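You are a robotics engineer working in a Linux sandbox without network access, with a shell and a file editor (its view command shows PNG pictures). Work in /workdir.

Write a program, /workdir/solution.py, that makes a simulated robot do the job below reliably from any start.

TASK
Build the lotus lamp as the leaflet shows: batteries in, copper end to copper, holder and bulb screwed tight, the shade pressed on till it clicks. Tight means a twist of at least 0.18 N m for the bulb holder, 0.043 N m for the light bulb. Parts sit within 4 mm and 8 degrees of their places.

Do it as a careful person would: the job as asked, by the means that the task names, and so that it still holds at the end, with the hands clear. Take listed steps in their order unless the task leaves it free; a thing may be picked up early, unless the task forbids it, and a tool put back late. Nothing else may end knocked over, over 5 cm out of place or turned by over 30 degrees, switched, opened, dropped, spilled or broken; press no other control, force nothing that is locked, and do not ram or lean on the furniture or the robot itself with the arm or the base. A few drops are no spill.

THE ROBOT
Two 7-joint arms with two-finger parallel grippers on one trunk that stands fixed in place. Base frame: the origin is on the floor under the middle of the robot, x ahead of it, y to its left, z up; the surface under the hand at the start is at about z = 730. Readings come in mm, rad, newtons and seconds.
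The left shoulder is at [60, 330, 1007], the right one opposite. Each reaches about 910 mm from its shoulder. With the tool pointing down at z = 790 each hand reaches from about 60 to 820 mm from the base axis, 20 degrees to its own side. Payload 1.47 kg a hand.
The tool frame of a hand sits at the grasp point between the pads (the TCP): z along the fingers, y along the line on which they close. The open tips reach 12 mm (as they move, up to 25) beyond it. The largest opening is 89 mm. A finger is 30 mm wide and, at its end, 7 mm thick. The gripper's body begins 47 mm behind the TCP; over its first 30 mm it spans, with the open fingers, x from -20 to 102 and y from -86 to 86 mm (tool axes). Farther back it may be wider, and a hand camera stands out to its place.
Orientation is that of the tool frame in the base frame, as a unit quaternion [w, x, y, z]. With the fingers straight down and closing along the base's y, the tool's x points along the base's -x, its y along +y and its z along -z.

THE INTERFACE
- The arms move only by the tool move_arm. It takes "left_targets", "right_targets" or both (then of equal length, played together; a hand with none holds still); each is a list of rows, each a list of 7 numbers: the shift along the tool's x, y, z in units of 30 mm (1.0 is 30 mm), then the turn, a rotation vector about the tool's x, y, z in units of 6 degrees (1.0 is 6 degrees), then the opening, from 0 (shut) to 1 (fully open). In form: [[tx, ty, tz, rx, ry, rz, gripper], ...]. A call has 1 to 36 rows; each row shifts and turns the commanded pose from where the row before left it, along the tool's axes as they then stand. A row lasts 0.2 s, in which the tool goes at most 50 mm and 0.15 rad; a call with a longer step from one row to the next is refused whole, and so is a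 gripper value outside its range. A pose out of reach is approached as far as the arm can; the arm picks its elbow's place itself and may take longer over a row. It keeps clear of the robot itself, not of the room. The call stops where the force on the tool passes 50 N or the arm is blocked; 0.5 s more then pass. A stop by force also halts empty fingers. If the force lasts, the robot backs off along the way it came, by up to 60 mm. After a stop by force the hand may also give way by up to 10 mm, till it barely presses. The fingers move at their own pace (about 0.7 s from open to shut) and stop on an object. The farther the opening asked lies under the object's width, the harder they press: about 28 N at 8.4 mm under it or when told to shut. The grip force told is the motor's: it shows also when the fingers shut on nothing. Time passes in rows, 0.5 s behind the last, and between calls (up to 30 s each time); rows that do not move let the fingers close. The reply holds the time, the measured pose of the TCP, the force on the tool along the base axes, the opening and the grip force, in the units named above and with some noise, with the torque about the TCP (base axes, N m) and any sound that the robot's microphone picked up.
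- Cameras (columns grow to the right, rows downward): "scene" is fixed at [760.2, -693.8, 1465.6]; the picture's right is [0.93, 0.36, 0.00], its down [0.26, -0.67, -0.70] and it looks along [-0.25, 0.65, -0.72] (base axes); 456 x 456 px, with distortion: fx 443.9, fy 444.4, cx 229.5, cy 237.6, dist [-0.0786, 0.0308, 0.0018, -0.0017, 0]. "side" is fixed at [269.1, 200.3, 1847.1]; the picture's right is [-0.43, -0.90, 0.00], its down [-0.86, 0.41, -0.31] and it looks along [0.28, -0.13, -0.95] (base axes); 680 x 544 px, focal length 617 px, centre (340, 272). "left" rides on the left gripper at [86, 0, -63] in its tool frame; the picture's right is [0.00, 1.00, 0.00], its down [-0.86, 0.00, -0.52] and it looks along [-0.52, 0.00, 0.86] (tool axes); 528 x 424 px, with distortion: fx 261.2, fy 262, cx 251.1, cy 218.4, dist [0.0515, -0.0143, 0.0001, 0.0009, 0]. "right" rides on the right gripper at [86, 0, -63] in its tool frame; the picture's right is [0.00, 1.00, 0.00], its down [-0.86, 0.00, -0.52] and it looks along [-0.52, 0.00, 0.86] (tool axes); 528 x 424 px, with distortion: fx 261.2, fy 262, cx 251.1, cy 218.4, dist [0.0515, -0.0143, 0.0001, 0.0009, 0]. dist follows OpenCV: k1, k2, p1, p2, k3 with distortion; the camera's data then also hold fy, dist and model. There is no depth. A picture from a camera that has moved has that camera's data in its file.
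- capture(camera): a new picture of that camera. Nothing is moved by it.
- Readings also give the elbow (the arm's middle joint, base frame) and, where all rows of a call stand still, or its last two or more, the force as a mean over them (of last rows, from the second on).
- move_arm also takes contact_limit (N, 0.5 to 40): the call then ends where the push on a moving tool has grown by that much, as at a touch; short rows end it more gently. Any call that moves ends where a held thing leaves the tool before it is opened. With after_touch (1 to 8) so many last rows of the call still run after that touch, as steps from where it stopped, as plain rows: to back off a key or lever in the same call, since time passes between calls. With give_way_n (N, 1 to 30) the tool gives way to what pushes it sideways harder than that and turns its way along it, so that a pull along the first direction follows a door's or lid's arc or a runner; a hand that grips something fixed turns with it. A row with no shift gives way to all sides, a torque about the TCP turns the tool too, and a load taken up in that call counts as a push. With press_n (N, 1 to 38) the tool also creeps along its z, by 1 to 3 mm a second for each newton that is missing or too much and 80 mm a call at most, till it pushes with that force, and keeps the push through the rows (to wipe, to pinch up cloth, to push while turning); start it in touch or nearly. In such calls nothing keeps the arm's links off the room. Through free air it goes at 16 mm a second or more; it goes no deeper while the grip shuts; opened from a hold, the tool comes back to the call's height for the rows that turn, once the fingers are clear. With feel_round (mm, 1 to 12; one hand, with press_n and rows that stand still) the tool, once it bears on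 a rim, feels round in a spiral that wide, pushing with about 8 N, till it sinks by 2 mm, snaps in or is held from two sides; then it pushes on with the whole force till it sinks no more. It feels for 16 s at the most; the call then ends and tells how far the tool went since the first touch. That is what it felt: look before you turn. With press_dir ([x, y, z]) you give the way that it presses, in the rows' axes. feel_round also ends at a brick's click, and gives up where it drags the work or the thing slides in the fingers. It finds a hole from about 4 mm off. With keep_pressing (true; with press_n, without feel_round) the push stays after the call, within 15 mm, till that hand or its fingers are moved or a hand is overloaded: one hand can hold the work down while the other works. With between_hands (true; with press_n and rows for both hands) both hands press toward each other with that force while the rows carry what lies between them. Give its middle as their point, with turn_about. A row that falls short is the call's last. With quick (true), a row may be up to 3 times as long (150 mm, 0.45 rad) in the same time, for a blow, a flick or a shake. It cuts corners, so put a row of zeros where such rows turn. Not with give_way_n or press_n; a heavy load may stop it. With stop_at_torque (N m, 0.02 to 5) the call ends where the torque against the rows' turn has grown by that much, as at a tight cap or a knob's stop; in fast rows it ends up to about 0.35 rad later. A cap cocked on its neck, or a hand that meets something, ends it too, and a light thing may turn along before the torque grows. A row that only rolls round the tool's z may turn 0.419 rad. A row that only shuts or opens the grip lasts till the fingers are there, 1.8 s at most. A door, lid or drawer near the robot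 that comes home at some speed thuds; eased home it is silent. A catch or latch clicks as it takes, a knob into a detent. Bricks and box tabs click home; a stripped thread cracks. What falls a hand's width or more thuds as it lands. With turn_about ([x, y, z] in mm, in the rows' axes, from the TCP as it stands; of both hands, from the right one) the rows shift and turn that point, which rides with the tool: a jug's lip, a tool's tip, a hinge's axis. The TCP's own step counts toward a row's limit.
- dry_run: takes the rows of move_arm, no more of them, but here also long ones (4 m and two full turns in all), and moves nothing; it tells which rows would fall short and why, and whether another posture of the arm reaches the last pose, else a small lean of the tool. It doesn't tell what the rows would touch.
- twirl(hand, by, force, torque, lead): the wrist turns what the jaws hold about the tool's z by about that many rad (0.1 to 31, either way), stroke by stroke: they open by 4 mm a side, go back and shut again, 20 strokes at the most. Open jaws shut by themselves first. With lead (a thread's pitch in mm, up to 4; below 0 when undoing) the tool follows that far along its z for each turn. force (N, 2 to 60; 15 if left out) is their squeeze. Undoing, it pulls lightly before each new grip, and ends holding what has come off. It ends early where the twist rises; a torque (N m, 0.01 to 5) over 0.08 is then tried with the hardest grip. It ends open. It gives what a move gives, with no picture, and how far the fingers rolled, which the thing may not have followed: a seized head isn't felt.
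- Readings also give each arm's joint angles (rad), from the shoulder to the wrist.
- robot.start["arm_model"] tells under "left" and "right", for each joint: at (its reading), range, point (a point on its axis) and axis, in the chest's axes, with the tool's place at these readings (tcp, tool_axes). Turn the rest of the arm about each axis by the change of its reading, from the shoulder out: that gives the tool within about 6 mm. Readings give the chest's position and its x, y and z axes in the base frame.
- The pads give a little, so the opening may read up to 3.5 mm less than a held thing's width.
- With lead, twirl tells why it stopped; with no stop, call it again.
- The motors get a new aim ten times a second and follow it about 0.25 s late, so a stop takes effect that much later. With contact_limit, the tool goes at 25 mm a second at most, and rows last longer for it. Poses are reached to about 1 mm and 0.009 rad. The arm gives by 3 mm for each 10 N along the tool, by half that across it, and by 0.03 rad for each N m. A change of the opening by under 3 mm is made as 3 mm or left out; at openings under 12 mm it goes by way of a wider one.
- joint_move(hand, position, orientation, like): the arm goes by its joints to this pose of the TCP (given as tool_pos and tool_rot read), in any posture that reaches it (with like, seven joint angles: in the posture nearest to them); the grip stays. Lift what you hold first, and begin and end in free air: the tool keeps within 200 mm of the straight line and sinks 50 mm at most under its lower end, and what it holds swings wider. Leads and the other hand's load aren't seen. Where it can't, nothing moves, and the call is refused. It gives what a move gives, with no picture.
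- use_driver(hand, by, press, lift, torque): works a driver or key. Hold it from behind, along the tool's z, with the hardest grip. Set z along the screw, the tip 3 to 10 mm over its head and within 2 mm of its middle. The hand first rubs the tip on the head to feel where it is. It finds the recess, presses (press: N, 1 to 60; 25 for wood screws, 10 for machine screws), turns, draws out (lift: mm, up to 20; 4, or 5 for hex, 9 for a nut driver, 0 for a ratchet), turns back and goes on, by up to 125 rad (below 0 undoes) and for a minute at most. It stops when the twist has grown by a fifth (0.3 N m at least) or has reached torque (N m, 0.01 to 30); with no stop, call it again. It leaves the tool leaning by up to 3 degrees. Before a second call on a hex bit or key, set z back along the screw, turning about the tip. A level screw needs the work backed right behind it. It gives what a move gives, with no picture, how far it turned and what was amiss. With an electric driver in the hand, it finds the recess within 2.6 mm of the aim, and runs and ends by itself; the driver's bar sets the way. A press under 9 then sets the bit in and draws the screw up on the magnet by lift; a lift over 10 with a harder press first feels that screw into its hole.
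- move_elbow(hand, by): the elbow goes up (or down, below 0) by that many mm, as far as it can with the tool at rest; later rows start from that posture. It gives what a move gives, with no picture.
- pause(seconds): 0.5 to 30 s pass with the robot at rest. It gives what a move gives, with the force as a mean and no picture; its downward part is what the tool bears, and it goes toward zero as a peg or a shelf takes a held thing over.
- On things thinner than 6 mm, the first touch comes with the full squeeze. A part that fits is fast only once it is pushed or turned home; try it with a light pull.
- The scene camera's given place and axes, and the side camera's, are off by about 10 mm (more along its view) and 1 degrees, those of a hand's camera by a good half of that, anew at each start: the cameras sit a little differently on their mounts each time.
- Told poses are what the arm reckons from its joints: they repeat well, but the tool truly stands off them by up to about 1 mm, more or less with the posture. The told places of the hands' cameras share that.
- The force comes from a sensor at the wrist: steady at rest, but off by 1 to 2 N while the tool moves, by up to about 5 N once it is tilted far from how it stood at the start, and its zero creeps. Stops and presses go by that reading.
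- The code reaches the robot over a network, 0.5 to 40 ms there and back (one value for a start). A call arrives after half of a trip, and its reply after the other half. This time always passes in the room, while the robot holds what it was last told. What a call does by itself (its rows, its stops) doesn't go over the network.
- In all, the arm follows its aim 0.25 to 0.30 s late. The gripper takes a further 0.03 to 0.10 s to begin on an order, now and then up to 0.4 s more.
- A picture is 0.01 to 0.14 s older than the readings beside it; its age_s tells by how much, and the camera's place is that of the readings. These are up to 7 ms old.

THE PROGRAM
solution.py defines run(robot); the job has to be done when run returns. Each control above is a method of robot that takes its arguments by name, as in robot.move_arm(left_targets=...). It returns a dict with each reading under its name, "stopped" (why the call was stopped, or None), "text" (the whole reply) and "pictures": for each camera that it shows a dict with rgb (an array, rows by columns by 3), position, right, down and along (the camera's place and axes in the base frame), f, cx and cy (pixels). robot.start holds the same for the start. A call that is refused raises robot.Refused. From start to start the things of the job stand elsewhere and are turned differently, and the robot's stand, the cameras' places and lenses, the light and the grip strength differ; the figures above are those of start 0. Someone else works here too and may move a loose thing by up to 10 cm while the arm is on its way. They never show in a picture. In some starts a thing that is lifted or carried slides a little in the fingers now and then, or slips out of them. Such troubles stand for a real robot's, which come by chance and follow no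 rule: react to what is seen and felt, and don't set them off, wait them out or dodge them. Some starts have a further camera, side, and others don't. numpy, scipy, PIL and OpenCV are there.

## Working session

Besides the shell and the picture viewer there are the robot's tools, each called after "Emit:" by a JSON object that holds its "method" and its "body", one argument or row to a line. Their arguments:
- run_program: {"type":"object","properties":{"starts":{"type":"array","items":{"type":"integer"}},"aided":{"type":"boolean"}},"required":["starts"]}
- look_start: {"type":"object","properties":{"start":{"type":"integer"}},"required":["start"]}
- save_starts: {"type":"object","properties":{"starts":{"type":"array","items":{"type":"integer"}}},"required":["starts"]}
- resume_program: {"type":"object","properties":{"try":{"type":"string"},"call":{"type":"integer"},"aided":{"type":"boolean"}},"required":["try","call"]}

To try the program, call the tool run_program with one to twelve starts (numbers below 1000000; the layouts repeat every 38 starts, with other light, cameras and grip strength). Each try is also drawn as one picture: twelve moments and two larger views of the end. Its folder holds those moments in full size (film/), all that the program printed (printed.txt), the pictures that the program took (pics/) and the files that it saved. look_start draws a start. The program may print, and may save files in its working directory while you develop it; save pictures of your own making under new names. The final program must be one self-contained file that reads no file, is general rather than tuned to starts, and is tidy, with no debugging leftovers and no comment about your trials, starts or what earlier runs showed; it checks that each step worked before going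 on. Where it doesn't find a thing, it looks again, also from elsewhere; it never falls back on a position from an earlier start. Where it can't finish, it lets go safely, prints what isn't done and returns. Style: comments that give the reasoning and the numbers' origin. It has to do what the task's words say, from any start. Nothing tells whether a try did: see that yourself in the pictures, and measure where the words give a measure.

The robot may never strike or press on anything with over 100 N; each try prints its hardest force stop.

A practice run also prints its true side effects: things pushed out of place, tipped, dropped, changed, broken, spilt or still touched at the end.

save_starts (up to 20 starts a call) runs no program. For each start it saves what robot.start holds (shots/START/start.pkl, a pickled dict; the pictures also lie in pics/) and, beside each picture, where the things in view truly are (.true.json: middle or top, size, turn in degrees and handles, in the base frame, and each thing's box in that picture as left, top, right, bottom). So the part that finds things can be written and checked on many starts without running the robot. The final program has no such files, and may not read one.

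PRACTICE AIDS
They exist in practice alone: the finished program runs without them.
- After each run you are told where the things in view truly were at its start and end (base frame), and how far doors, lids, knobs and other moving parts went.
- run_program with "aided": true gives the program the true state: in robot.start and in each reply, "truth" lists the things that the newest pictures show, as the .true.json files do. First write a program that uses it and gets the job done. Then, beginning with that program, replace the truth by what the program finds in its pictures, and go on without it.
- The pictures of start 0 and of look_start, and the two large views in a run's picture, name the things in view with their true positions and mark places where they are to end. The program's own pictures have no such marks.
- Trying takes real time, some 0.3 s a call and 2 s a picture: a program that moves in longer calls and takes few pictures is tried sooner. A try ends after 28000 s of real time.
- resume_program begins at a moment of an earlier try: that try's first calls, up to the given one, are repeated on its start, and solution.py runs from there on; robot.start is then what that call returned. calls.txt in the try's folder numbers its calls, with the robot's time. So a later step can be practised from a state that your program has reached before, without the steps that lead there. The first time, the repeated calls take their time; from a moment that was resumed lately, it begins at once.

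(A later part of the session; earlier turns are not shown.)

View /workdir/runs/052_start258/film.png

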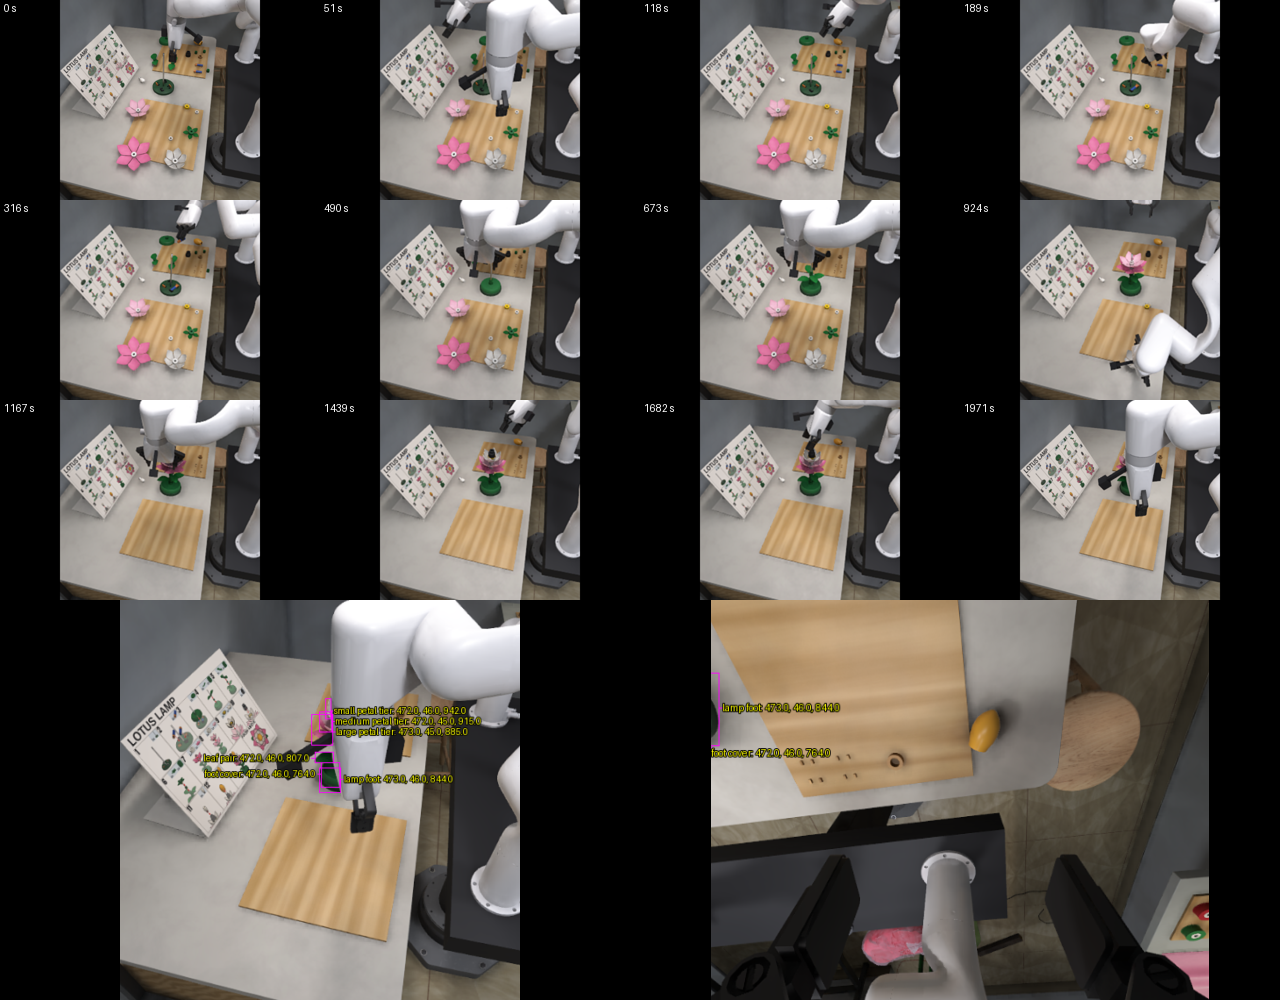

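```bash
cd /workdir && cat src/h_plan.py src/i_bench.py
```

```text
# ---------------------------------------------------------------- planning

def box_distance(hand, boxes, points):
    """How far the points keep from the boxes of a hand at this pose, 40 at most; below 0 if one is inside."""
    local = (points - hand[:3, 3]) @ hand[:3, :3]
    local = local[((local > boxes[:, 0].min(0) - 40) & (local < boxes[:, 1].max(0) + 40)).all(1), None]
    return np.maximum(boxes[:, 0] - local, local - boxes[:, 1]).max(2).min(initial=40)


class Room:
    """What an arm has to keep clear of: the ground, and points on everything that stands on it."""

    def __init__(self, ground, clouds):
        self.ground, self.points = ground, np.vstack(clouds)
        tall = self.points[:, 2] > TABLE + 100
        self.tall, self.low = self.points[tall][::3], self.points[~tall][::7]

    def headroom(self, hand, boxes):
        points = carry(hand, np.vstack([corners(box) for box in boxes]))
        return (points[:, 2] - self.ground(points)).min()

    def wrist_room(self, arm, hand):
        """How far the wrist of a leaning hand keeps from the ground and the parts on it."""
        body = arm.wrist_body(hand)
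        parts = np.linalg.norm(self.low[:, None] - body, axis=2).min() if body[:, 2].min() < TABLE + 180 else np.inf
        return min(parts, body[:, 2].min() - BOARD) - 40

    def clearance(self, arm, hand, boxes):
        forearm = np.linalg.norm(self.tall[:, None] - arm.forearm(hand), axis=2).min(initial=100) - 60
        return min(box_distance(hand, boxes, self.points), forearm, self.wrist_room(arm, hand))

    def routes(self, arm, goal, boxes, laden):
        """Ways for the hand to get to the goal, the clearest and shortest first. A load is best carried low."""
        start, routes = arm.command, [[goal]]
        way = (goal - start)[:3, 3]
        if laden and way[2] > 60:
            routes += [[shifted(goal, -way * [short, short, 1]), goal] for short in (0, 0.3, 0.6)]
        for height in (860, 940, 1010, 1070, 1120):
            if height > min(start[2, 3], goal[2, 3]):
                up, over = arm.raised(start, height), arm.raised(goal, height)
                heading = arm.heading(start[:3, 3] + goal[:3, 3] - arm.shoulder)
                near = pose([*(arm.shoulder + 400 * level(heading))[:2], height], tool(heading))
                routes += [[up, goal], [over, goal], [up, over, goal], [up, near, over, goal]]
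                if height == 1070 and self.clearance(arm, goal, boxes) < 20:      # a tight place is entered sideways
                    besides = [goal @ pose([0, side, 0]) for side in (100, -100)]
                    routes += [[up, arm.raised(beside, height), beside, goal] for beside in besides]

        def cost(route):
            total = 0
            for hand in arm.path(route, 30):
                space = min(self.clearance(arm, hand, boxes), self.headroom(hand, boxes))
                total += 1 + max(0, 35 - space) ** 2 / 25 + 200 * (space < 3) + min(arm.strain(hand) / 5, 30)
                total += laden * max(0, hand[2, 3] - start[2, 3]) / 40
            return total

        return sorted(routes, key=cost)

    def viewpoints(self, arm, point, distance, screen, along):
        """Two poses from which the camera sees the point past the screen's points, about 50 degrees apart; or None.

        They look down on it or, if a line is given, as nearly along that as the arm can.
        """
        sight = turn([0, 8 - CAMERA_TILT, 0]) @ UP      # 8 degrees off the camera's axis, away from the fingers
        boxes = gripper_boxes(FULL_GAP)
        stances = [(arm.heading(point) + aside, lean)
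                   for aside in (0, 35, -35, 70, -70, 105, -105) for lean in (15, 35, -5, 55, -25)]
        if along is not None:
            stances.sort(key=lambda stance: -abs(along @ tool(*stance) @ sight))
        for back, sides, (yaw, lean) in itertools.product((0, 40, 90), ((-25, 25), (-42, 2), (-2, 42)), stances):
            rots = [turn(level(yaw) * side) @ tool(yaw, lean) for side in sides]
            hands = [pose(point - rot @ (CAMERA + (distance + back) * sight), rot) for rot in rots]
            if all(arm.strain(hand) < 6 and self.clearance(arm, hand, boxes) > 20 and self.headroom(hand, boxes) > 20
                   and (np.linalg.norm(np.cross(screen - point, hand[:3, :3] @ sight), axis=1) > 22).all()
                   for hand in hands):
                return hands
        return None

    def grasps(self, arm, thing, fall=0, missed=()):
        """Ways to take the thing, best first, each as (cost, pose of the hand, width gripped).

        fall is the cost of a grasp with which the hand cannot follow the part down the stem;
        missed are the orientations of grasps that have failed on this thing.
        """
        kind, found = thing.kind, []
        for cost, rot, lean, frame in self.approaches(arm, thing, fall, missed):
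            # The costs found below only add, so later approaches cannot beat what is there.
            while found and found[0][0] <= cost:
                yield found.pop(0)
            options = [option for grip in kind.grips for beside in (0, -5, 5, -10, 10, -13, 13)
                       for option in self.settle(arm, Thing(kind, frame), rot, lean, grip, beside)]
            found += [(cost + more, hand, width) for more, hand, width in sorted(options, key=lambda o: o[0])[:2]]
            found.sort(key=lambda option: option[0])
        yield from found

    @staticmethod
    def approaches(arm, thing, fall, missed):
        """Tool orientations whose pads lie nearly along the thing's axis, with a cost for each, cheapest first."""
        kind, found = thing.kind, []
        # The stem passes behind the hand from a lean of -40 degrees on, and in front of the camera from 60 on.
        leans = [(lean, abs(lean) / 3 + fall) for lean in range(-30, 51, 10)] + [(-40, 12), (-45, 14), (60, 16)]
        if kind.rolls or kind is STEM:
            leans += [(lean, 6 + abs(lean - 90) / 3) for lean in range(75, 121, 15)]
        if kind is BATTERY:     # leaning along it lets the hand pass the stem
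            leans = [(90 + lean, abs(lean - 42) / 3) for lean in range(24, 61, 6)]
        # A leaf is taken across its blades or, less surely, with a corner of each finger in their hollow.
        sides = [side + by for side in range(0, 360, 90) for by in (0, 7, -7)] if kind is LEAF else range(0, 360, 10)
        frames = [thing.frame]
        if kind in (BATTERY, SLEEVE, SPACER):       # either end may point to the camera's side
            frames.append(kind.reversed(thing.frame))
        for frame, side, (lean, cost), twist in itertools.product(frames, sides, leans, (0, 6, -6, 12, -12)):
            rot = frame[:3, :3] @ turn(level(side) * twist) @ tool(side, lean)
            slant = np.degrees(np.arccos(np.clip(-rot[2, 2], -1, 1)))
            if slant < 66 and (twist == 0 or lean < 55):
                hand = pose(carry(frame, UP * kind.grips[0][1]) - 22 * rot[:, 2], rot)
                cost += arm.strain(hand) + abs(twist) + slant / 8 + abs(arm.roll(hand)) / 40
                cost += 25 * along_blades(thing, rot) + 40 * sum(np.trace(rot.T @ old) > 2.8 for old in missed)
                found.append((cost, rot, lean, frame))
        return sorted((entry for entry in found if np.isfinite(entry[0])), key=lambda entry: entry[0])[:400]

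    def settle(self, arm, thing, rot, lean, grip, beside):
        """Sinks the fingers over the thing as deep as they can go; gives that grasp, if it holds."""
        width, low, high = grip
        low = 6 if along_blades(thing, rot) else low        # the height of the blades' roots
        shut, narrow, spread = (gripper_boxes(width + more) for more in (1, 4, 9))
        tip, axis = fingertip(width), thing.frame[:3, 2]
        line = carry(thing.frame, np.arange(low, high)[:, None] * UP)
        hand = pose(line.mean(0) - rot @ [beside, 0, tip - 12], rot)
        # A part that seems sunk into its board shows that the board is lower than thought.
        sunk = np.clip(self.ground(thing.centre) - thing.cloud[:, 2].min(), 0, 1.5)
        back = (1.2 - sunk - self.headroom(hand, shut[[0, 3]])) / -rot[2, 2]
        if lean < 70:
            tips = carry(inverse(thing.frame) @ hand, np.vstack([corners(shut[0]), corners(shut[3])]))
            back = max(back, (low - tips[:, 2].min()) / -(rot[:, 2] @ axis))
        for more in (0, 1.5, 3, 4.5):
            raised = hand @ pose([0, 0, -max(back, 0) - more])
            x, _, z = carry(inverse(raised), line).T
            held = np.flatnonzero((abs(x) < 14) & (z < tip - (2.5 if abs(lean - 90) < 20 else 0.5)))
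            if len(held) < 3:
                return
            own = min(box_distance(raised, boxes, thing.cloud) for boxes in (shut, narrow))
            space = min(self.clearance(arm, raised @ pose([0, 0, -up]), spread) for up in (0, 25))
            if own > -1.6 and space > -3 and self.headroom(raised, spread[6:]) > 8:
                cost = 2.5 * max(0, 8 - len(held)) + abs(x[held].mean()) / 4 + abs(held.mean() - len(line) / 2) / 4
                yield cost + max(0, 8 - space) ** 2 / 2 + 8 * max(0, -own), raised, width
                return


def along_blades(thing, rot):
    return thing.kind is LEAF and abs(rot[:, 1] @ thing.frame[:3, 0]) > 0.5


def upright_in(hand, thing):
    """The thing's frame; of a part with two like ends, the one with which the hand points up by 11 degrees at most."""
    if thing.kind in (SLEEVE, SPACER) and thing.frame[:3, 2] @ (0.2 * hand[:3, 0] - hand[:3, 2]) < 0:
        return thing.kind.reversed(thing.frame)
    return thing.frame


# ---------------------------------------------------------------- looking, fetching and putting down

# Big and strongly coloured parts are sought first, so that their ground is ruled out for the plain ones.
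SUPPLY = {COVER: 1, LARGE: 1, MEDIUM: 1, LEAF: 2, CALYX: 1, SHADE: 1, BATTERY: 2, HOLDER: 1, CROWN: 1,
          SLEEVE: 3, SMALL: 1, BULB: 1, SPACER: 2, STAND: 1}

# Where a hand's camera goes to see its half of the table: x, distance from the middle, yaw and lean.
# The wide spread of yaws is what tells how the camera sits on the hand.
LOOKOUTS = [(540, 430, -45, 15), (540, 240, 30, 15), (600, 200, -10, 52), (530, 30, 45, 25),
            (720, 40, 10, 38), (720, 240, -25, 31), (680, 260, 0, 0), (700, 450, 25, 31)]


class Bench:
    """What is known of the table, and the two arms at it: one works, the other watches the lamp."""

    def __init__(self, robot):
        self.arms = [Arm(robot, "left"), Arm(robot, "right")]
        self.lamp = self.leaflet = self.map = None
        self.loose, self.refuted = [], []
        self.missed = []                                # failed tries at the next part: its place, the tool's axes
        self.worker, self.skew = None, np.zeros(3)      # skew: how far the watcher sees the lamp off the worker's view
        self.held = None                                # the arm and its part, with the part's frame in the tool's
        self.origin = None                              # that part as it lay
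        self.placed = None                              # a part let go but not yet checked, with its seat on the lamp
        self.doubted = False                            # that part has not been seen there at the first look

    def other(self, arm):
        return self.arms[1 - self.arms.index(arm)]

    def holds(self, arm):
        return self.held is not None and self.held[0] is arm

    def nearest(self, point):
        return min(self.arms, key=lambda arm: arm.distance(point))

    def ground(self, points):
        on_foot = np.linalg.norm(points[..., :2] - self.lamp.frame[:2, 3], axis=-1) < FOOT.radius + 1
        return np.where(on_foot, self.lamp.frame[2, 3] + FOOT.height, self.map.ground(points))

    def room(self, arm, without=None, lamp=None):
        # The leaflet's marks don't reach to its edges, so they are spread by 45 mm in its plane.
        leaflet = [self.leaflet + [0.5 * z, y, z] for y in (-45, 0, 45) for z in (-45, 0, 45)]
        clouds = [thing.cloud for thing in self.loose if thing is not without]
        clouds += [self.other(arm).cloud(), self.lamp.cloud if lamp is None else lamp]
        return Room(self.ground, clouds + leaflet)

    def survey(self):
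        """Looks over the whole table from above the lamp's height and finds the lamp and the loose parts."""
        self.worker, views, marks = None, [], []
        for arm in self.arms:
            arm.rest()
        for arm in self.arms:
            taken = []
            for x, y, yaw, lean in LOOKOUTS:
                eye = np.array([x, 85 + y * arm.sign, 0.0])
                rot = tool(arm.heading(eye) + yaw * arm.sign, lean)
                arm.move(pose([*(eye - rot @ CAMERA)[:2], TABLE + 325], rot), gap=FULL_GAP)
                taken.append(arm.look())
            arm.rest()
            if self.leaflet is None:
                arm.mount, seen = calibrate(taken)
                marks.append(seen)
                say("  mount", arm.mount)  # DBG
            for view in taken:
                view.correct(arm.mount)
            views += taken
        if self.leaflet is None:
            self.leaflet = leaflet_marks(np.vstack(marks))
        lamp = self.lamp or self.find_lamp(views)
        lamp.locate(sorted(views, key=lambda view: np.linalg.norm(view.eye - lamp.frame[:3, 3]))[:4])
        self.lamp = lamp
        for view in views:
            view.hide(lamp.cloud[lamp.body[:, 2] > 40])
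        self.map = Map(views, self.leaflet)
        self.map.free &= ~self.map.footprint(lamp.cloud[lamp.body[:, 2] < 40], 2)
        used = [part.kind for part in lamp.parts + [self.placed] if part]
        self.loose = [thing for kind, count in SUPPLY.items() if count > used.count(kind)
                      for thing in self.map.find(kind, count - used.count(kind), self.refuted)]
        for thing in self.loose: say("  ", thing.kind.name, thing.centre, thing.frame[:3, 2], thing.why)  # DBG

    def find_lamp(self, views):
        for foot in Map(views, self.leaflet).find(FOOT, 1):
            lamp = Lamp(pose([*foot.centre[:2], TABLE]))
            lamp.frame = lamp.search(sorted(views, key=lambda view: np.linalg.norm(view.eye - foot.centre))[:4])[1]
            return lamp
        raise Trouble("the lamp's foot is not to be seen")

    def travel(self, arm, goal, gap=None, then=()):
        """Takes the hand to the goal by a clear way, after which it can also reach the poses in then."""
        boxes, bare, lamp = gripper_boxes(max(arm.gap, gap or 0)), gripper_boxes(gap or arm.gap), self.lamp.cloud
        if self.holds(arm):
            cloud = self.held[1].cloud
            boxes = np.concatenate([boxes, [[cloud.min(0), cloud.max(0)]]])

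        def spares_lamp(route):     # as in a grasp, the hand's generous boxes may graze it by 3 mm
            clear = all(box_distance(hand, bare, lamp) > -3.5 for hand in arm.path(route, 15))  # DBG
            if not clear: say("      refused", [each[:3, 3].round() for each in route])  # DBG
            return all(box_distance(hand, bare, lamp) > -3.5 for hand in arm.path(route, 15))

        for attempt in range(3):
            routes = self.room(arm).routes(arm, goal, boxes, self.holds(arm))
            for route in itertools.islice(filter(spares_lamp, routes), 4):
                if arm.can_reach(*route, *then):
                    return arm.move(*route, gap=gap)
            say("    NO ROUTE", arm.side, goal[:3, 3], arm.joints)  # DBG
            # The elbow may have wandered into a corner of its range, or the other arm may be in the way.
            if attempt == 0:
                arm.rest()
            elif not self.holds(self.other(arm)):
                self.other(arm).rest(28)
        raise Trouble(f"the {arm.side} hand cannot get there")

    def make_way(self, arm, point):
        """Takes the other arm away if it is low or near the point, unless it has to watch the lamp there."""
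        other = self.other(arm)
        if np.linalg.norm((other.pose - self.post(other))[:3, 3]) < 25 and self.lamp.count(BATTERY) == 2 \
                and (point[1] - self.lamp.frame[1, 3]) * other.sign < 20:
            return
        if other.pose[2, 3] < TABLE + 320 or np.linalg.norm(other.pose[:2, 3] - point[:2]) < 290:
            other.rest(28 * (other.distance(point) < 450))

    def look_at(self, arm, point, distance, along=None):
        self.make_way(arm, point)
        if arm.wound_up:
            say("    wound up", arm.side, arm.joints.round())  # DBG
            arm.rest()
        # The lamp must not hide the point, unless it is a point of the lamp.
        beside = np.linalg.norm(point[:2] - self.lamp.frame[:2, 3]) > FOOT.radius
        screen = self.lamp.cloud[beside & (self.lamp.body[:, 2] > 45)]
        hands = self.room(arm).viewpoints(arm, point, distance, screen, along)
        if hands is None:
            raise Trouble(f"the {arm.side} hand finds no place to look from")
        views = []
        for hand in sorted(hands, key=lambda hand: np.linalg.norm(hand[:3, 3] - arm.pose[:3, 3])):
            self.travel(arm, hand, FULL_GAP)
            views.append(arm.look())
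        return views

    def measure_lamp(self, arm):
        """Finds the lamp with this arm's own camera, whose errors its later moves share."""
        views = self.look_at(arm, carry(self.lamp.frame, UP * 0.65 * self.lamp.top), 190 + 0.35 * self.lamp.top)
        if self.lamp.locate(views) > 25:
            return self.measure_lamp(arm)
        return views

    def post(self, arm):
        """Where an arm stands to watch the lamp: clear of the other hand, with the foot and the top in its picture."""
        return pose(self.lamp.frame[:3, 3] + [0, 215 * arm.sign, 330], tool(90 * arm.sign, -20))

    def take_over(self, arm):
        """Makes this arm the one that works at the lamp, and the other its watcher."""
        if self.worker is not arm:
            self.worker, self.skew = None, np.zeros(3)
            self.to_post(self.other(arm))
            self.measure_lamp(arm)
            self.worker = arm
            if self.align_watcher() > 8:
                raise Trouble("the two cameras disagree on where the lamp stands")

    def align_watcher(self):
        """Takes what the watcher now sees of the lamp for its known place; tells by how much that differed."""
        seen = self.lamp.match(self.lamp.frame, [self.watch()], 5.0, (30, 30, 2, 0.03, 0.03, 5))[1]
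        change = (seen - self.lamp.frame)[:3, 3]
        self.skew = self.skew + change
        say("    skew", self.skew)  # DBG
        return np.linalg.norm(change)

    def to_post(self, arm):
        if np.linalg.norm((arm.pose - self.post(arm))[:3, 3]) > 25:
            self.travel(arm, self.post(arm), FULL_GAP)

    def watch(self):
        """The watcher's picture, without what the working hand covers."""
        self.to_post(self.other(self.worker))
        view = self.other(self.worker).look()
        view.eye = view.eye - self.skew
        view.hide_hand(self.worker.pose, self.worker.gap)
        return view

    def inspect(self, arm, thing):
        """Corrects the thing's frame from two close pictures, and two more if it is tipped and shows badly."""
        kind, distance = thing.kind, 165 + thing.kind.radius / 2
        views = self.look_at(arm, thing.centre, distance)
        frame, score = best_fit(kind, thing.frame, views, 0.78)
        if 0.3 < score < 0.72 and abs(frame[2, 2]) < 0.95:
            say("    weak", round(score, 2), frame[:3, 2])  # DBG
            views += self.look_at(arm, thing.centre, distance, frame[:3, 2])
            frame, score = best_fit(kind, frame, views, 0.78)
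        say("    inspect", round(score, 2), carry(frame, kind.shape.middle), frame[:3, 2], carry(frame, kind.shape.middle) - thing.centre)  # DBG
        draw(kind.shape, frame, views, "inspect " + kind.name)  # DBG
        if score < 0.5:
            self.refuted.append(thing.centre)
            raise Trouble(f"the {kind.name} is not where it was seen")
        thing.frame = frame

    def misses(self, thing):
        return [rot for place, rot in self.missed if np.linalg.norm(place - thing.centre) < 25]

    def plan_grasp(self, arm, thing, suits, fall=0):
        """The best grasp that suits what is to be done with the part, as (cost, hand, width), or None."""
        for grasp in itertools.islice(self.room(arm, thing).grasps(arm, thing, fall, self.misses(thing)), 80):
            if suits(arm, inverse(grasp[1]) @ upright_in(grasp[1], thing)):
                return grasp
        return None

    def fetch(self, kind, suits, fall=0):
        """Takes up a part of the kind, in a way for which suits(arm, the part's frame in the tool's) holds."""
        things, stand = [thing for thing in self.loose if thing.kind is kind], self.lamp.frame[:3, 3]
        if not things:
            raise Trouble(f"no {kind.name} is to be seen")
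        # Of like parts the one nearest to the lamp goes first, before leaves and petals spread toward it.
        thing = min(things, key=lambda thing: (len(self.misses(thing)), np.linalg.norm(thing.centre - stand)))
        watched = kind is not BATTERY
        arm = self.nearest(thing.centre if watched else stand)
        self.missed.append((thing.centre, np.eye(3)))       # it counts as missed till it is in the fingers
        if watched:
            self.take_over(arm)
        self.inspect(arm, thing)
        grasp = self.plan_grasp(arm, thing, suits, fall)
        if grasp is None or grasp[0] > 30:
            second = self.plan_grasp(self.other(arm), thing, suits, fall)
            say("    other arm", grasp and grasp[0], second and second[0])  # DBG
            if second and (grasp is None or second[0] + 12 < grasp[0]):
                arm = self.other(arm)
                if watched:
                    self.take_over(arm)
                self.inspect(arm, thing)
                grasp = self.plan_grasp(arm, thing, suits, fall)
        if grasp is None:
            raise Trouble(f"there is no way to grip the {kind.name}")
        say("    cost", round(grasp[0], 1))  # DBG
        self.grip(arm, thing, *grasp[1:])
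        self.loose.remove(thing)
        arm.move(arm.drawn_in(shifted(arm.command, UP * 25)), step=15)
        arm.move(arm.drawn_in(shifted(arm.command, UP * 45)))
        return arm

    def grip(self, arm, thing, hand, width):
        kind = thing.kind
        thing.frame = upright_in(hand, thing)
        grip = inverse(thing.frame) @ hand  # DBG
        say("    grasp", arm.side, hand[:3, 3], hand[:3, 2], round(arm.roll(hand)), "in part", grip[:3, 3], grip[:3, 2])  # DBG
        self.missed.append((thing.centre, hand[:3, :3]))
        self.travel(arm, hand @ pose([0, 0, -45]), width + 9, [hand])
        # Someone may have moved it meanwhile, so it is looked at once more from right above.
        last = arm.look()
        # That picture also shares the arm's error at the grasp. It tells little along its line of sight.
        before, axes = thing.centre, turn(swing(UP, unit(last.eye - thing.centre)))
        thing.frame = fit(kind.shape, thing.frame, [last], 3.0, (2, 2, 0.3, 0.7, 0.7, 0.7), axes)
        score = agreement(kind.shape, thing.frame, [last])
        say("    last look", round(score, 2), thing.centre - before)  # DBG
        draw(kind.shape, thing.frame, [last], "last")  # DBG
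        if score < 0.3:
            raise Trouble(f"the {kind.name} has moved")
        hand = shifted(hand, thing.centre - before)
        arm.move(hand @ pose([0, 0, -20]))
        if arm.touch(hand, 4):
            say("    touched", round((inverse(arm.pose) @ hand)[2, 3], 1))  # DBG
            # Between petals the fingers go deeper once they have been narrowed.
            arm.fingers(width + 3.5)
            arm.touch(hand, 4, 1.5)
            say("    then", round((inverse(arm.pose) @ hand)[2, 3], 1), arm.force)  # DBG
            if (inverse(arm.pose) @ hand)[2, 3] > 5:
                raise Trouble(f"the fingers met something beside the {kind.name}")
        arm.fingers(0)
        say("    gap", arm.gap, arm.squeeze, arm.force)  # DBG
        if not -4 < arm.gap - width < 3:
            raise Trouble(f"the fingers did not close on the {kind.name}")
        # The pads centre the part and turn its axis along them.
        frame = inverse(arm.pose) @ thing.frame
        axis, middle = frame[:3, 2], carry(frame, UP * np.mean(kind.grips[0][1:]))
        frame = pose(middle * [1, 0, 1], turn(swing(axis, unit(axis * [1, 0, 1])))) @ shifted(frame, -middle)
        self.held, self.origin = (arm, Thing(kind, frame)), thing

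    def check_grip(self, views, least=0.0):
        """Measures how the part sits in the fingers, since it may have slid; a slide under least mm is ignored."""
        arm, part = self.held
        guess, closing = arm.pose @ part.frame, arm.pose[:3, 1]
        across = unit(np.cross(closing, guess[:3, 2]))
        axes = np.c_[across, closing, np.cross(across, closing)]
        pivot, frame, score = carry(guess, UP * np.mean(part.kind.grips[0][1:])), guess, -1.0
        # Between the pads it can only slide, and turn about the line on which they close.
        for by in (0, 9, -9, 18, -18, 30, -30):
            start = pose(pivot, turn(closing * by)) @ shifted(guess, -pivot)
            found = fit(part.kind.shape, start, views, 4.0, (3, 0.5, 3, 1.5, 8, 8), axes)
            agreed = agreement(part.kind.shape, found, views)
            if agreed > score + 0.07:
                frame, score = found, agreed
            if score > 0.6:
                break
        say("    in hand", round(score, 2), (carry(frame, part.kind.shape.middle) - carry(guess, part.kind.shape.middle)) @ axes, turn_vector(frame[:3, :3] @ guess[:3, :3].T) @ axes, arm.gap)  # DBG
        draw(part.kind.shape, frame, views, "in hand")  # DBG
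        if arm.gap < 5 or score < 0.25:
            raise Trouble(f"the {part.kind.name} is not in the fingers as it was taken")
        if np.linalg.norm(Thing(part.kind, frame).cloud - self.carried().cloud, axis=1).max() > least:
            say("    ACCEPTED")  # DBG
            part.frame = inverse(arm.pose) @ frame

    def carried(self):
        arm, part = self.held
        return Thing(part.kind, arm.pose @ part.frame)

    def let_go(self, arm, room=8):
        arm.fingers(min(arm.gap + room, FULL_GAP))
        self.held = None

    def rise(self, arm):
        """Lifts the hand clear; near the lamp straight up, till the fingers and their load are above it."""
        lowest = min(arm.pose[2, 3] - 25, self.carried().cloud[:, 2].min() if self.held else np.inf)
        near = np.linalg.norm((arm.pose - self.lamp.frame)[:2, 3]) < 110
        lift = (self.lamp.frame[2, 3] + self.lamp.top + 12 if near else TABLE + 70) - lowest
        if lift > 0:
            goal = shifted(arm.command, UP * lift)
            arm.move(goal if near and arm.stretch(goal) < 640 else arm.drawn_in(goal), step=25)

    def put_back(self):
        """Sets the part in the fingers down where it came from."""
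        arm, part = self.held
        arm.fingers(0)
        if arm.gap > 5:
            self.rise(arm)
            hand = self.origin.frame @ inverse(part.frame)
            self.travel(arm, arm.drawn_in(shifted(hand, UP * 70)), then=[hand])
            arm.move(shifted(hand, UP * 15))
            arm.touch(shifted(hand, -UP), 4)
        self.let_go(arm)

    def clear_hands(self):
        """Brings both hands to rest, empty, from wherever a step has left them."""
        if self.held:
            try:
                self.put_back()
            except Trouble as trouble:
                print(f"Setting a part down: {trouble}.")
                arm = self.held[0]
                arm.touch(shifted(arm.command, UP * (TABLE - self.carried().cloud[:, 2].min())), 4)
                self.let_go(arm)
        for arm in sorted(self.arms, key=lambda arm: -arm.pose[2, 3]):
            if arm.squeeze > 5:
                self.let_go(arm)
            if self.lamp:
                self.rise(arm)
            arm.rest()
```

View /workdir/runs/052_start257/film.png

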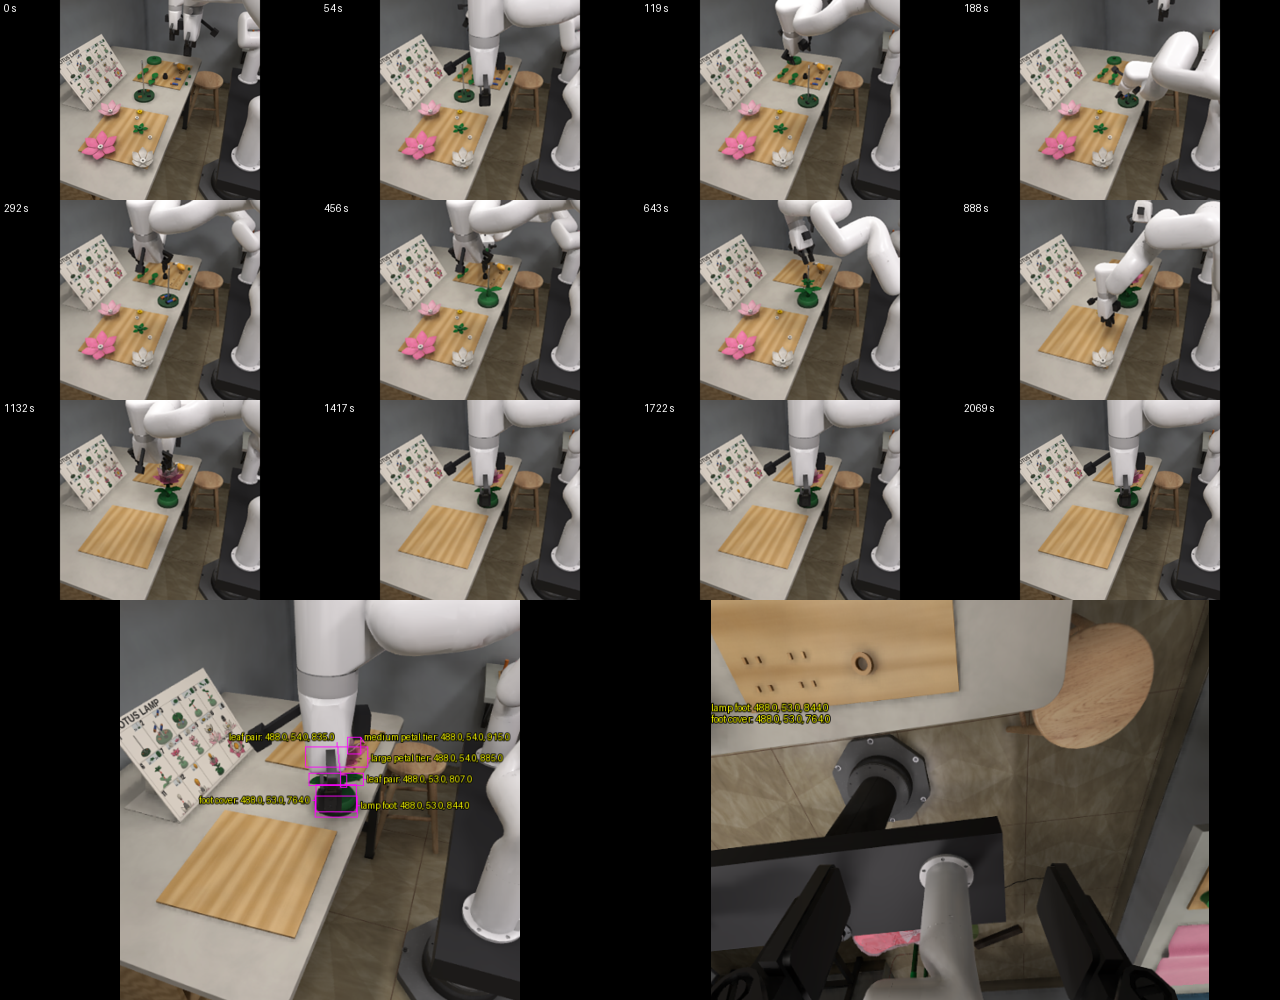

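View /workdir/runs/052_start248/film.png

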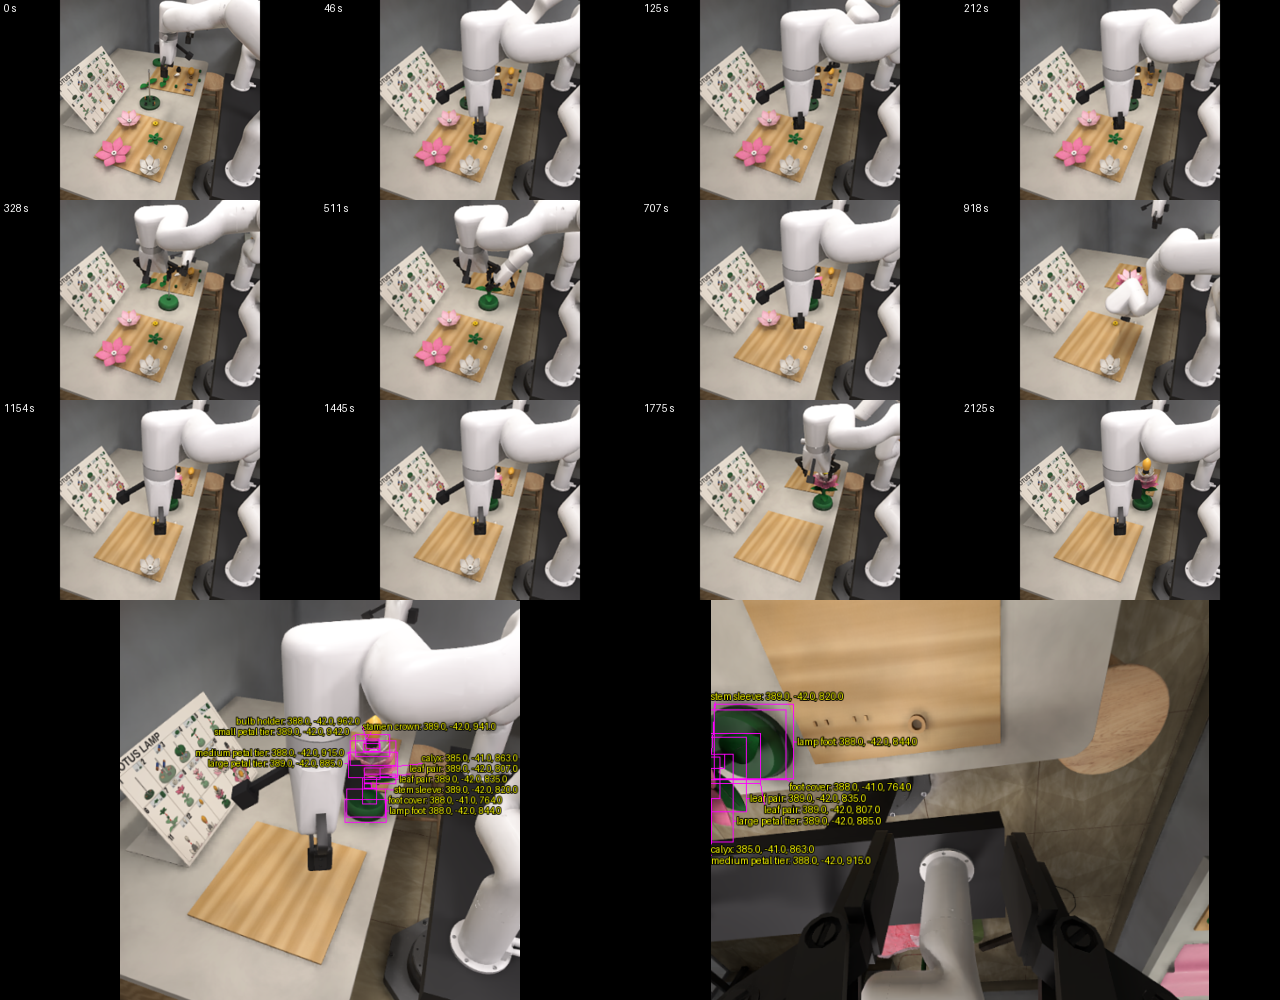

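View /workdir/runs/052_start251/film.png

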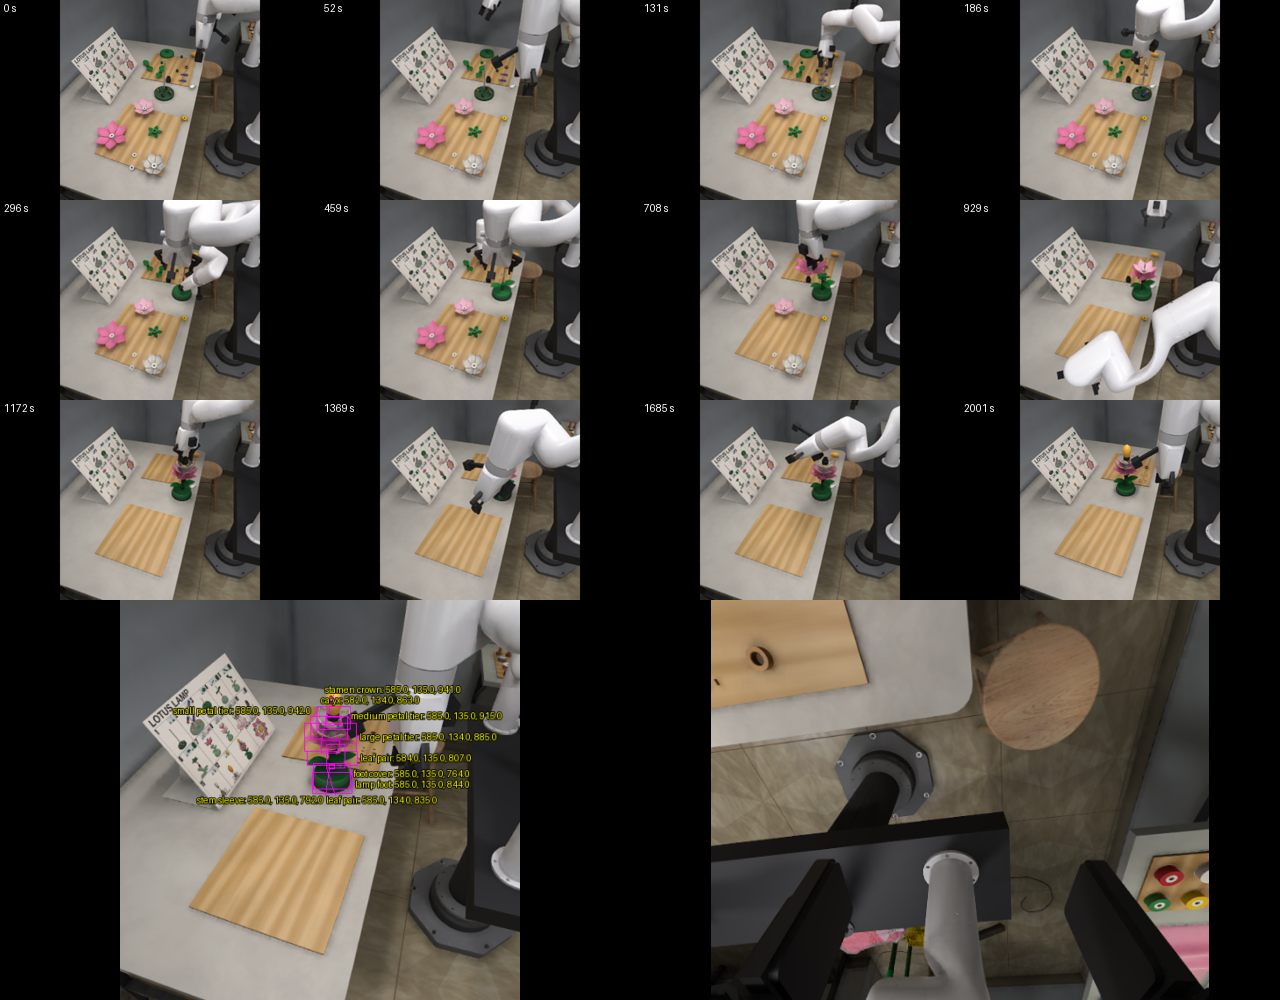

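```bash
cd /workdir && ls runs/052_start257 runs/052_start257/pics | head -20; ls runs/052_start257/pics | wc -l; head -30 runs/052_start257/calls.txt | cut -c1-250; cat src/dbg.py; cat res.py
```

```text
runs/052_start257:
calls.txt
film
film.png
pics
printed.txt
solution.py

runs/052_start257/pics:
000_left.json
000_left.png
000_right.json
000_right.png
000_scene.json
000_scene.png
000_side.json
000_side.png
009_left.json
009_left.png
011_left.json
740
1 1.0 s move_arm
2 4.5 s joint_move
3 5.8 s move_arm
4 7.1 s joint_move
5 10.3 s joint_move
6 12.6 s move_arm
7 12.6 s capture
8 15.2 s move_arm
9 15.2 s capture
10 18.2 s move_arm
11 18.2 s capture
12 20.8 s move_arm
13 20.8 s capture
14 22.9 s move_arm
15 22.9 s capture
16 24.8 s move_arm
17 24.9 s capture
18 27.2 s move_arm
19 27.2 s capture
20 30.0 s move_arm
21 30.0 s capture
22 31.0 s move_arm
23 32.9 s joint_move
24 41.3 s move_arm
25 41.3 s capture
26 43.9 s move_arm
27 43.9 s capture
28 46.8 s move_arm
29 46.8 s capture
30 49.6 s move_arm


import builtins, pickle, time, traceback, os
MAX_TROUBLES = 14
def enough():
    _now['k'] += 1
    return _now['k'] >= MAX_TROUBLES
_log = open('log.txt', 'a')
np.set_printoptions(precision=2, suppress=True, linewidth=200)
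def say(*a): builtins.print(*a, file=_log, flush=True)
_now = {'clock': 0, 'n': 0, 't0': time.time(), 'crops': [], 'k': 0}
def clock(): return '%.0f s, call %d, real %.0f' % (_now['clock'], _now['n'], time.time() - _now['t0'])
def where(): return [f'{f.name}:{f.lineno}' for f in traceback.extract_tb(__import__('sys').exc_info()[2])][1:]
_read = Arm.read
def read(self, reply):
    _read(self, reply); _now['clock'] = reply.get('clock', 0)
    self.text = ' | '.join(l for l in reply.get('text', '').split('\n') if not any(k in l for k in ('tool_', 'elbow', 'joint', 'chest', 'finger_', 'wrist_', 'clock', 'mean force')))
    if 'heard' in reply.get('text', '') or 'leant' in reply.get('text', '') or (self.stopped and not any(k in self.stopped for k in ('as much as was asked','it sank','torque asked'))): say('    HEARD', self.text, self.force, self.pose[:3, 3])
Arm.read = read
_shots = []
def look(self):
    pic = self.robot.capture(camera=self.side)["pictures"][self.side]
    view = View(pic, self); view.number = len(_shots)
    _shots.append(dict(side=self.side, pose=self.pose, gap=self.gap, mount=self.mount, pic={k: (cv2.imencode('.png', np.asarray(v, np.uint8))[1] if k == 'rgb' else v) for k, v in pic.items()}))
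    return view
Arm.look = look
_fits = []
def draw(shape, frame, views, label):
    _fits.append((label, frame, [(v.number, v.eye) for v in views]))
    for v in views:
        pts = carry(frame, shape.edges(carry(inverse(frame), v.eye))[0])
        if not len(pts): continue
        uv = v.project(pts); lo, hi = np.clip(uv.min(0), 0, 528), np.clip(uv.max(0), 0, 528); c = (lo + hi) / 2; h = (hi - lo).max() * .6 + 6; S = 100 / h
        M = np.array([[S, 0, 100 - S * c[0]], [0, S, 100 - S * c[1]]]); im = cv2.warpAffine(v.rgb[..., ::-1].copy(), M, (200, 200), flags=cv2.INTER_CUBIC)
        im = (255 * (im / 255.) ** .8).astype(np.uint8)
        for q in uv[v.shows(pts)]: cv2.circle(im, tuple(int(a * 8) for a in M @ [*q, 1]), 3, (0, 0, 255), -1, cv2.LINE_AA, 3)
        cv2.putText(im, '%d %s' % (v.number, label), (2, 12), cv2.FONT_HERSHEY_SIMPLEX, .42, (0, 255, 255), 1)
        _now['crops'].append(im)
def dump():
    pickle.dump(dict(shots=_shots, fits=_fits, crops=[cv2.imencode('.jpg', c)[1] for c in _now['crops']]), open('dbg.pkl', 'wb'))
class _Counted:
    def __init__(s, r): s._r = r
    def __getattr__(s, k):
        f = getattr(s._r, k)
        if k in ('start', 'Refused'): return f
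        def g(**kw):
            r = f(**kw)
            _now['n'] += 1
            return r
        return g
_run = run
def run(robot):
    try: _run(_Counted(robot))
    finally: say('end', clock()); dump()
_states = []
def _kinds(): return {k.name: k for k in globals().values() if isinstance(k, Kind)}
def snap(job, label, left=None):
    T = lambda t: (t.kind.name, t.frame.copy())
    if job.map is None: return
    _states.append(dict(label=label, call=_now['n'], left=left, lamp=job.lamp.frame.copy(), parts=[T(p) for p in job.lamp.parts[2:]], loose=[T(t) for t in job.loose],
        leaflet=job.leaflet, boards=np.packbits(job.map.boards), table=np.packbits(job.map.table), worker=job.worker and job.worker.side, placed=job.placed and T(job.placed), missed=list(job.missed), refuted=list(job.refuted), skew=job.skew,
        held=job.held and (job.held[0].side, T(job.held[1])), origin=job.origin and T(job.origin),
        arms=[{k: getattr(a, k) for k in ('mount', 'pose', 'command', 'adrift', 'opening', 'gap', 'joints', 'squeeze', 'force', 'elbow', 'heard')} for a in job.arms]))
def restore(job, s):
    K = _kinds(); T = lambda t: Thing(K[t[0]], np.array(t[1]))
    job.lamp = Lamp(np.array(s['lamp']))
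    for n, f in s['parts']: job.lamp.add(K[n], np.array(f))
    job.loose, job.leaflet, job.skew = [T(t) for t in s['loose']], s['leaflet'], s['skew']
    m = job.map = Map.__new__(Map)
    x, y = np.meshgrid(np.arange(180, 960, CELL), np.arange(-640, 820, CELL), indexing="ij"); m.grid = np.dstack([x, y, np.full(x.shape, TABLE + 15)])
    m.boards, m.table = (np.unpackbits(s[k])[:x.size].reshape(x.shape) > 0 for k in ('boards', 'table')); m.free = m.table.copy()
    A = {a.side: a for a in job.arms}
    for a, d in zip(job.arms, s['arms']): a.__dict__.update(d)
    job.placed = T(s['placed']) if isinstance(s.get('placed'), tuple) else None; job.missed, job.refuted = list(s.get('missed', [])), list(s.get('refuted', []))
    job.worker = A.get(s['worker']); job.held = s['held'] and (A[s['held'][0]], T(s['held'][1])); job.origin = s['origin'] and T(s['origin'])
def dump():
    pickle.dump(dict(shots=_shots, fits=_fits, states=_states, crops=[cv2.imencode('.jpg', c)[1] for c in _now['crops']]), open('dbg.pkl', 'wb'))
def resume(job, steps):
    if '_RESUME' not in globals(): return steps, False
    import base64, zlib
    s = pickle.loads(zlib.decompress(base64.b64decode(_RESUME))); restore(job, s); _now['n'] = s['call']
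    return steps[len(steps) - s['left']:], True
"""res.py RUN index : build solution.py that resumes at that snapshot; prints the call number"""
import sys,glob,pickle,zlib,base64,os
f=sorted(glob.glob(f'/workdir/runs/{sys.argv[1]}*'))[-1]; D=pickle.load(open(f+'/dbg.pkl','rb'))
if len(sys.argv)<3:
    for i,s in enumerate(D['states']): print(i,s['call'],s['label'])
else:
    s=D['states'][int(sys.argv[2])]
    open('/tmp/resume.py','w').write('_RESUME = %r\n'%base64.b64encode(zlib.compress(pickle.dumps(s))).decode())
    os.system('./build.sh /tmp/resume.py'); print(os.path.basename(f),s['call'],s['label'])
```

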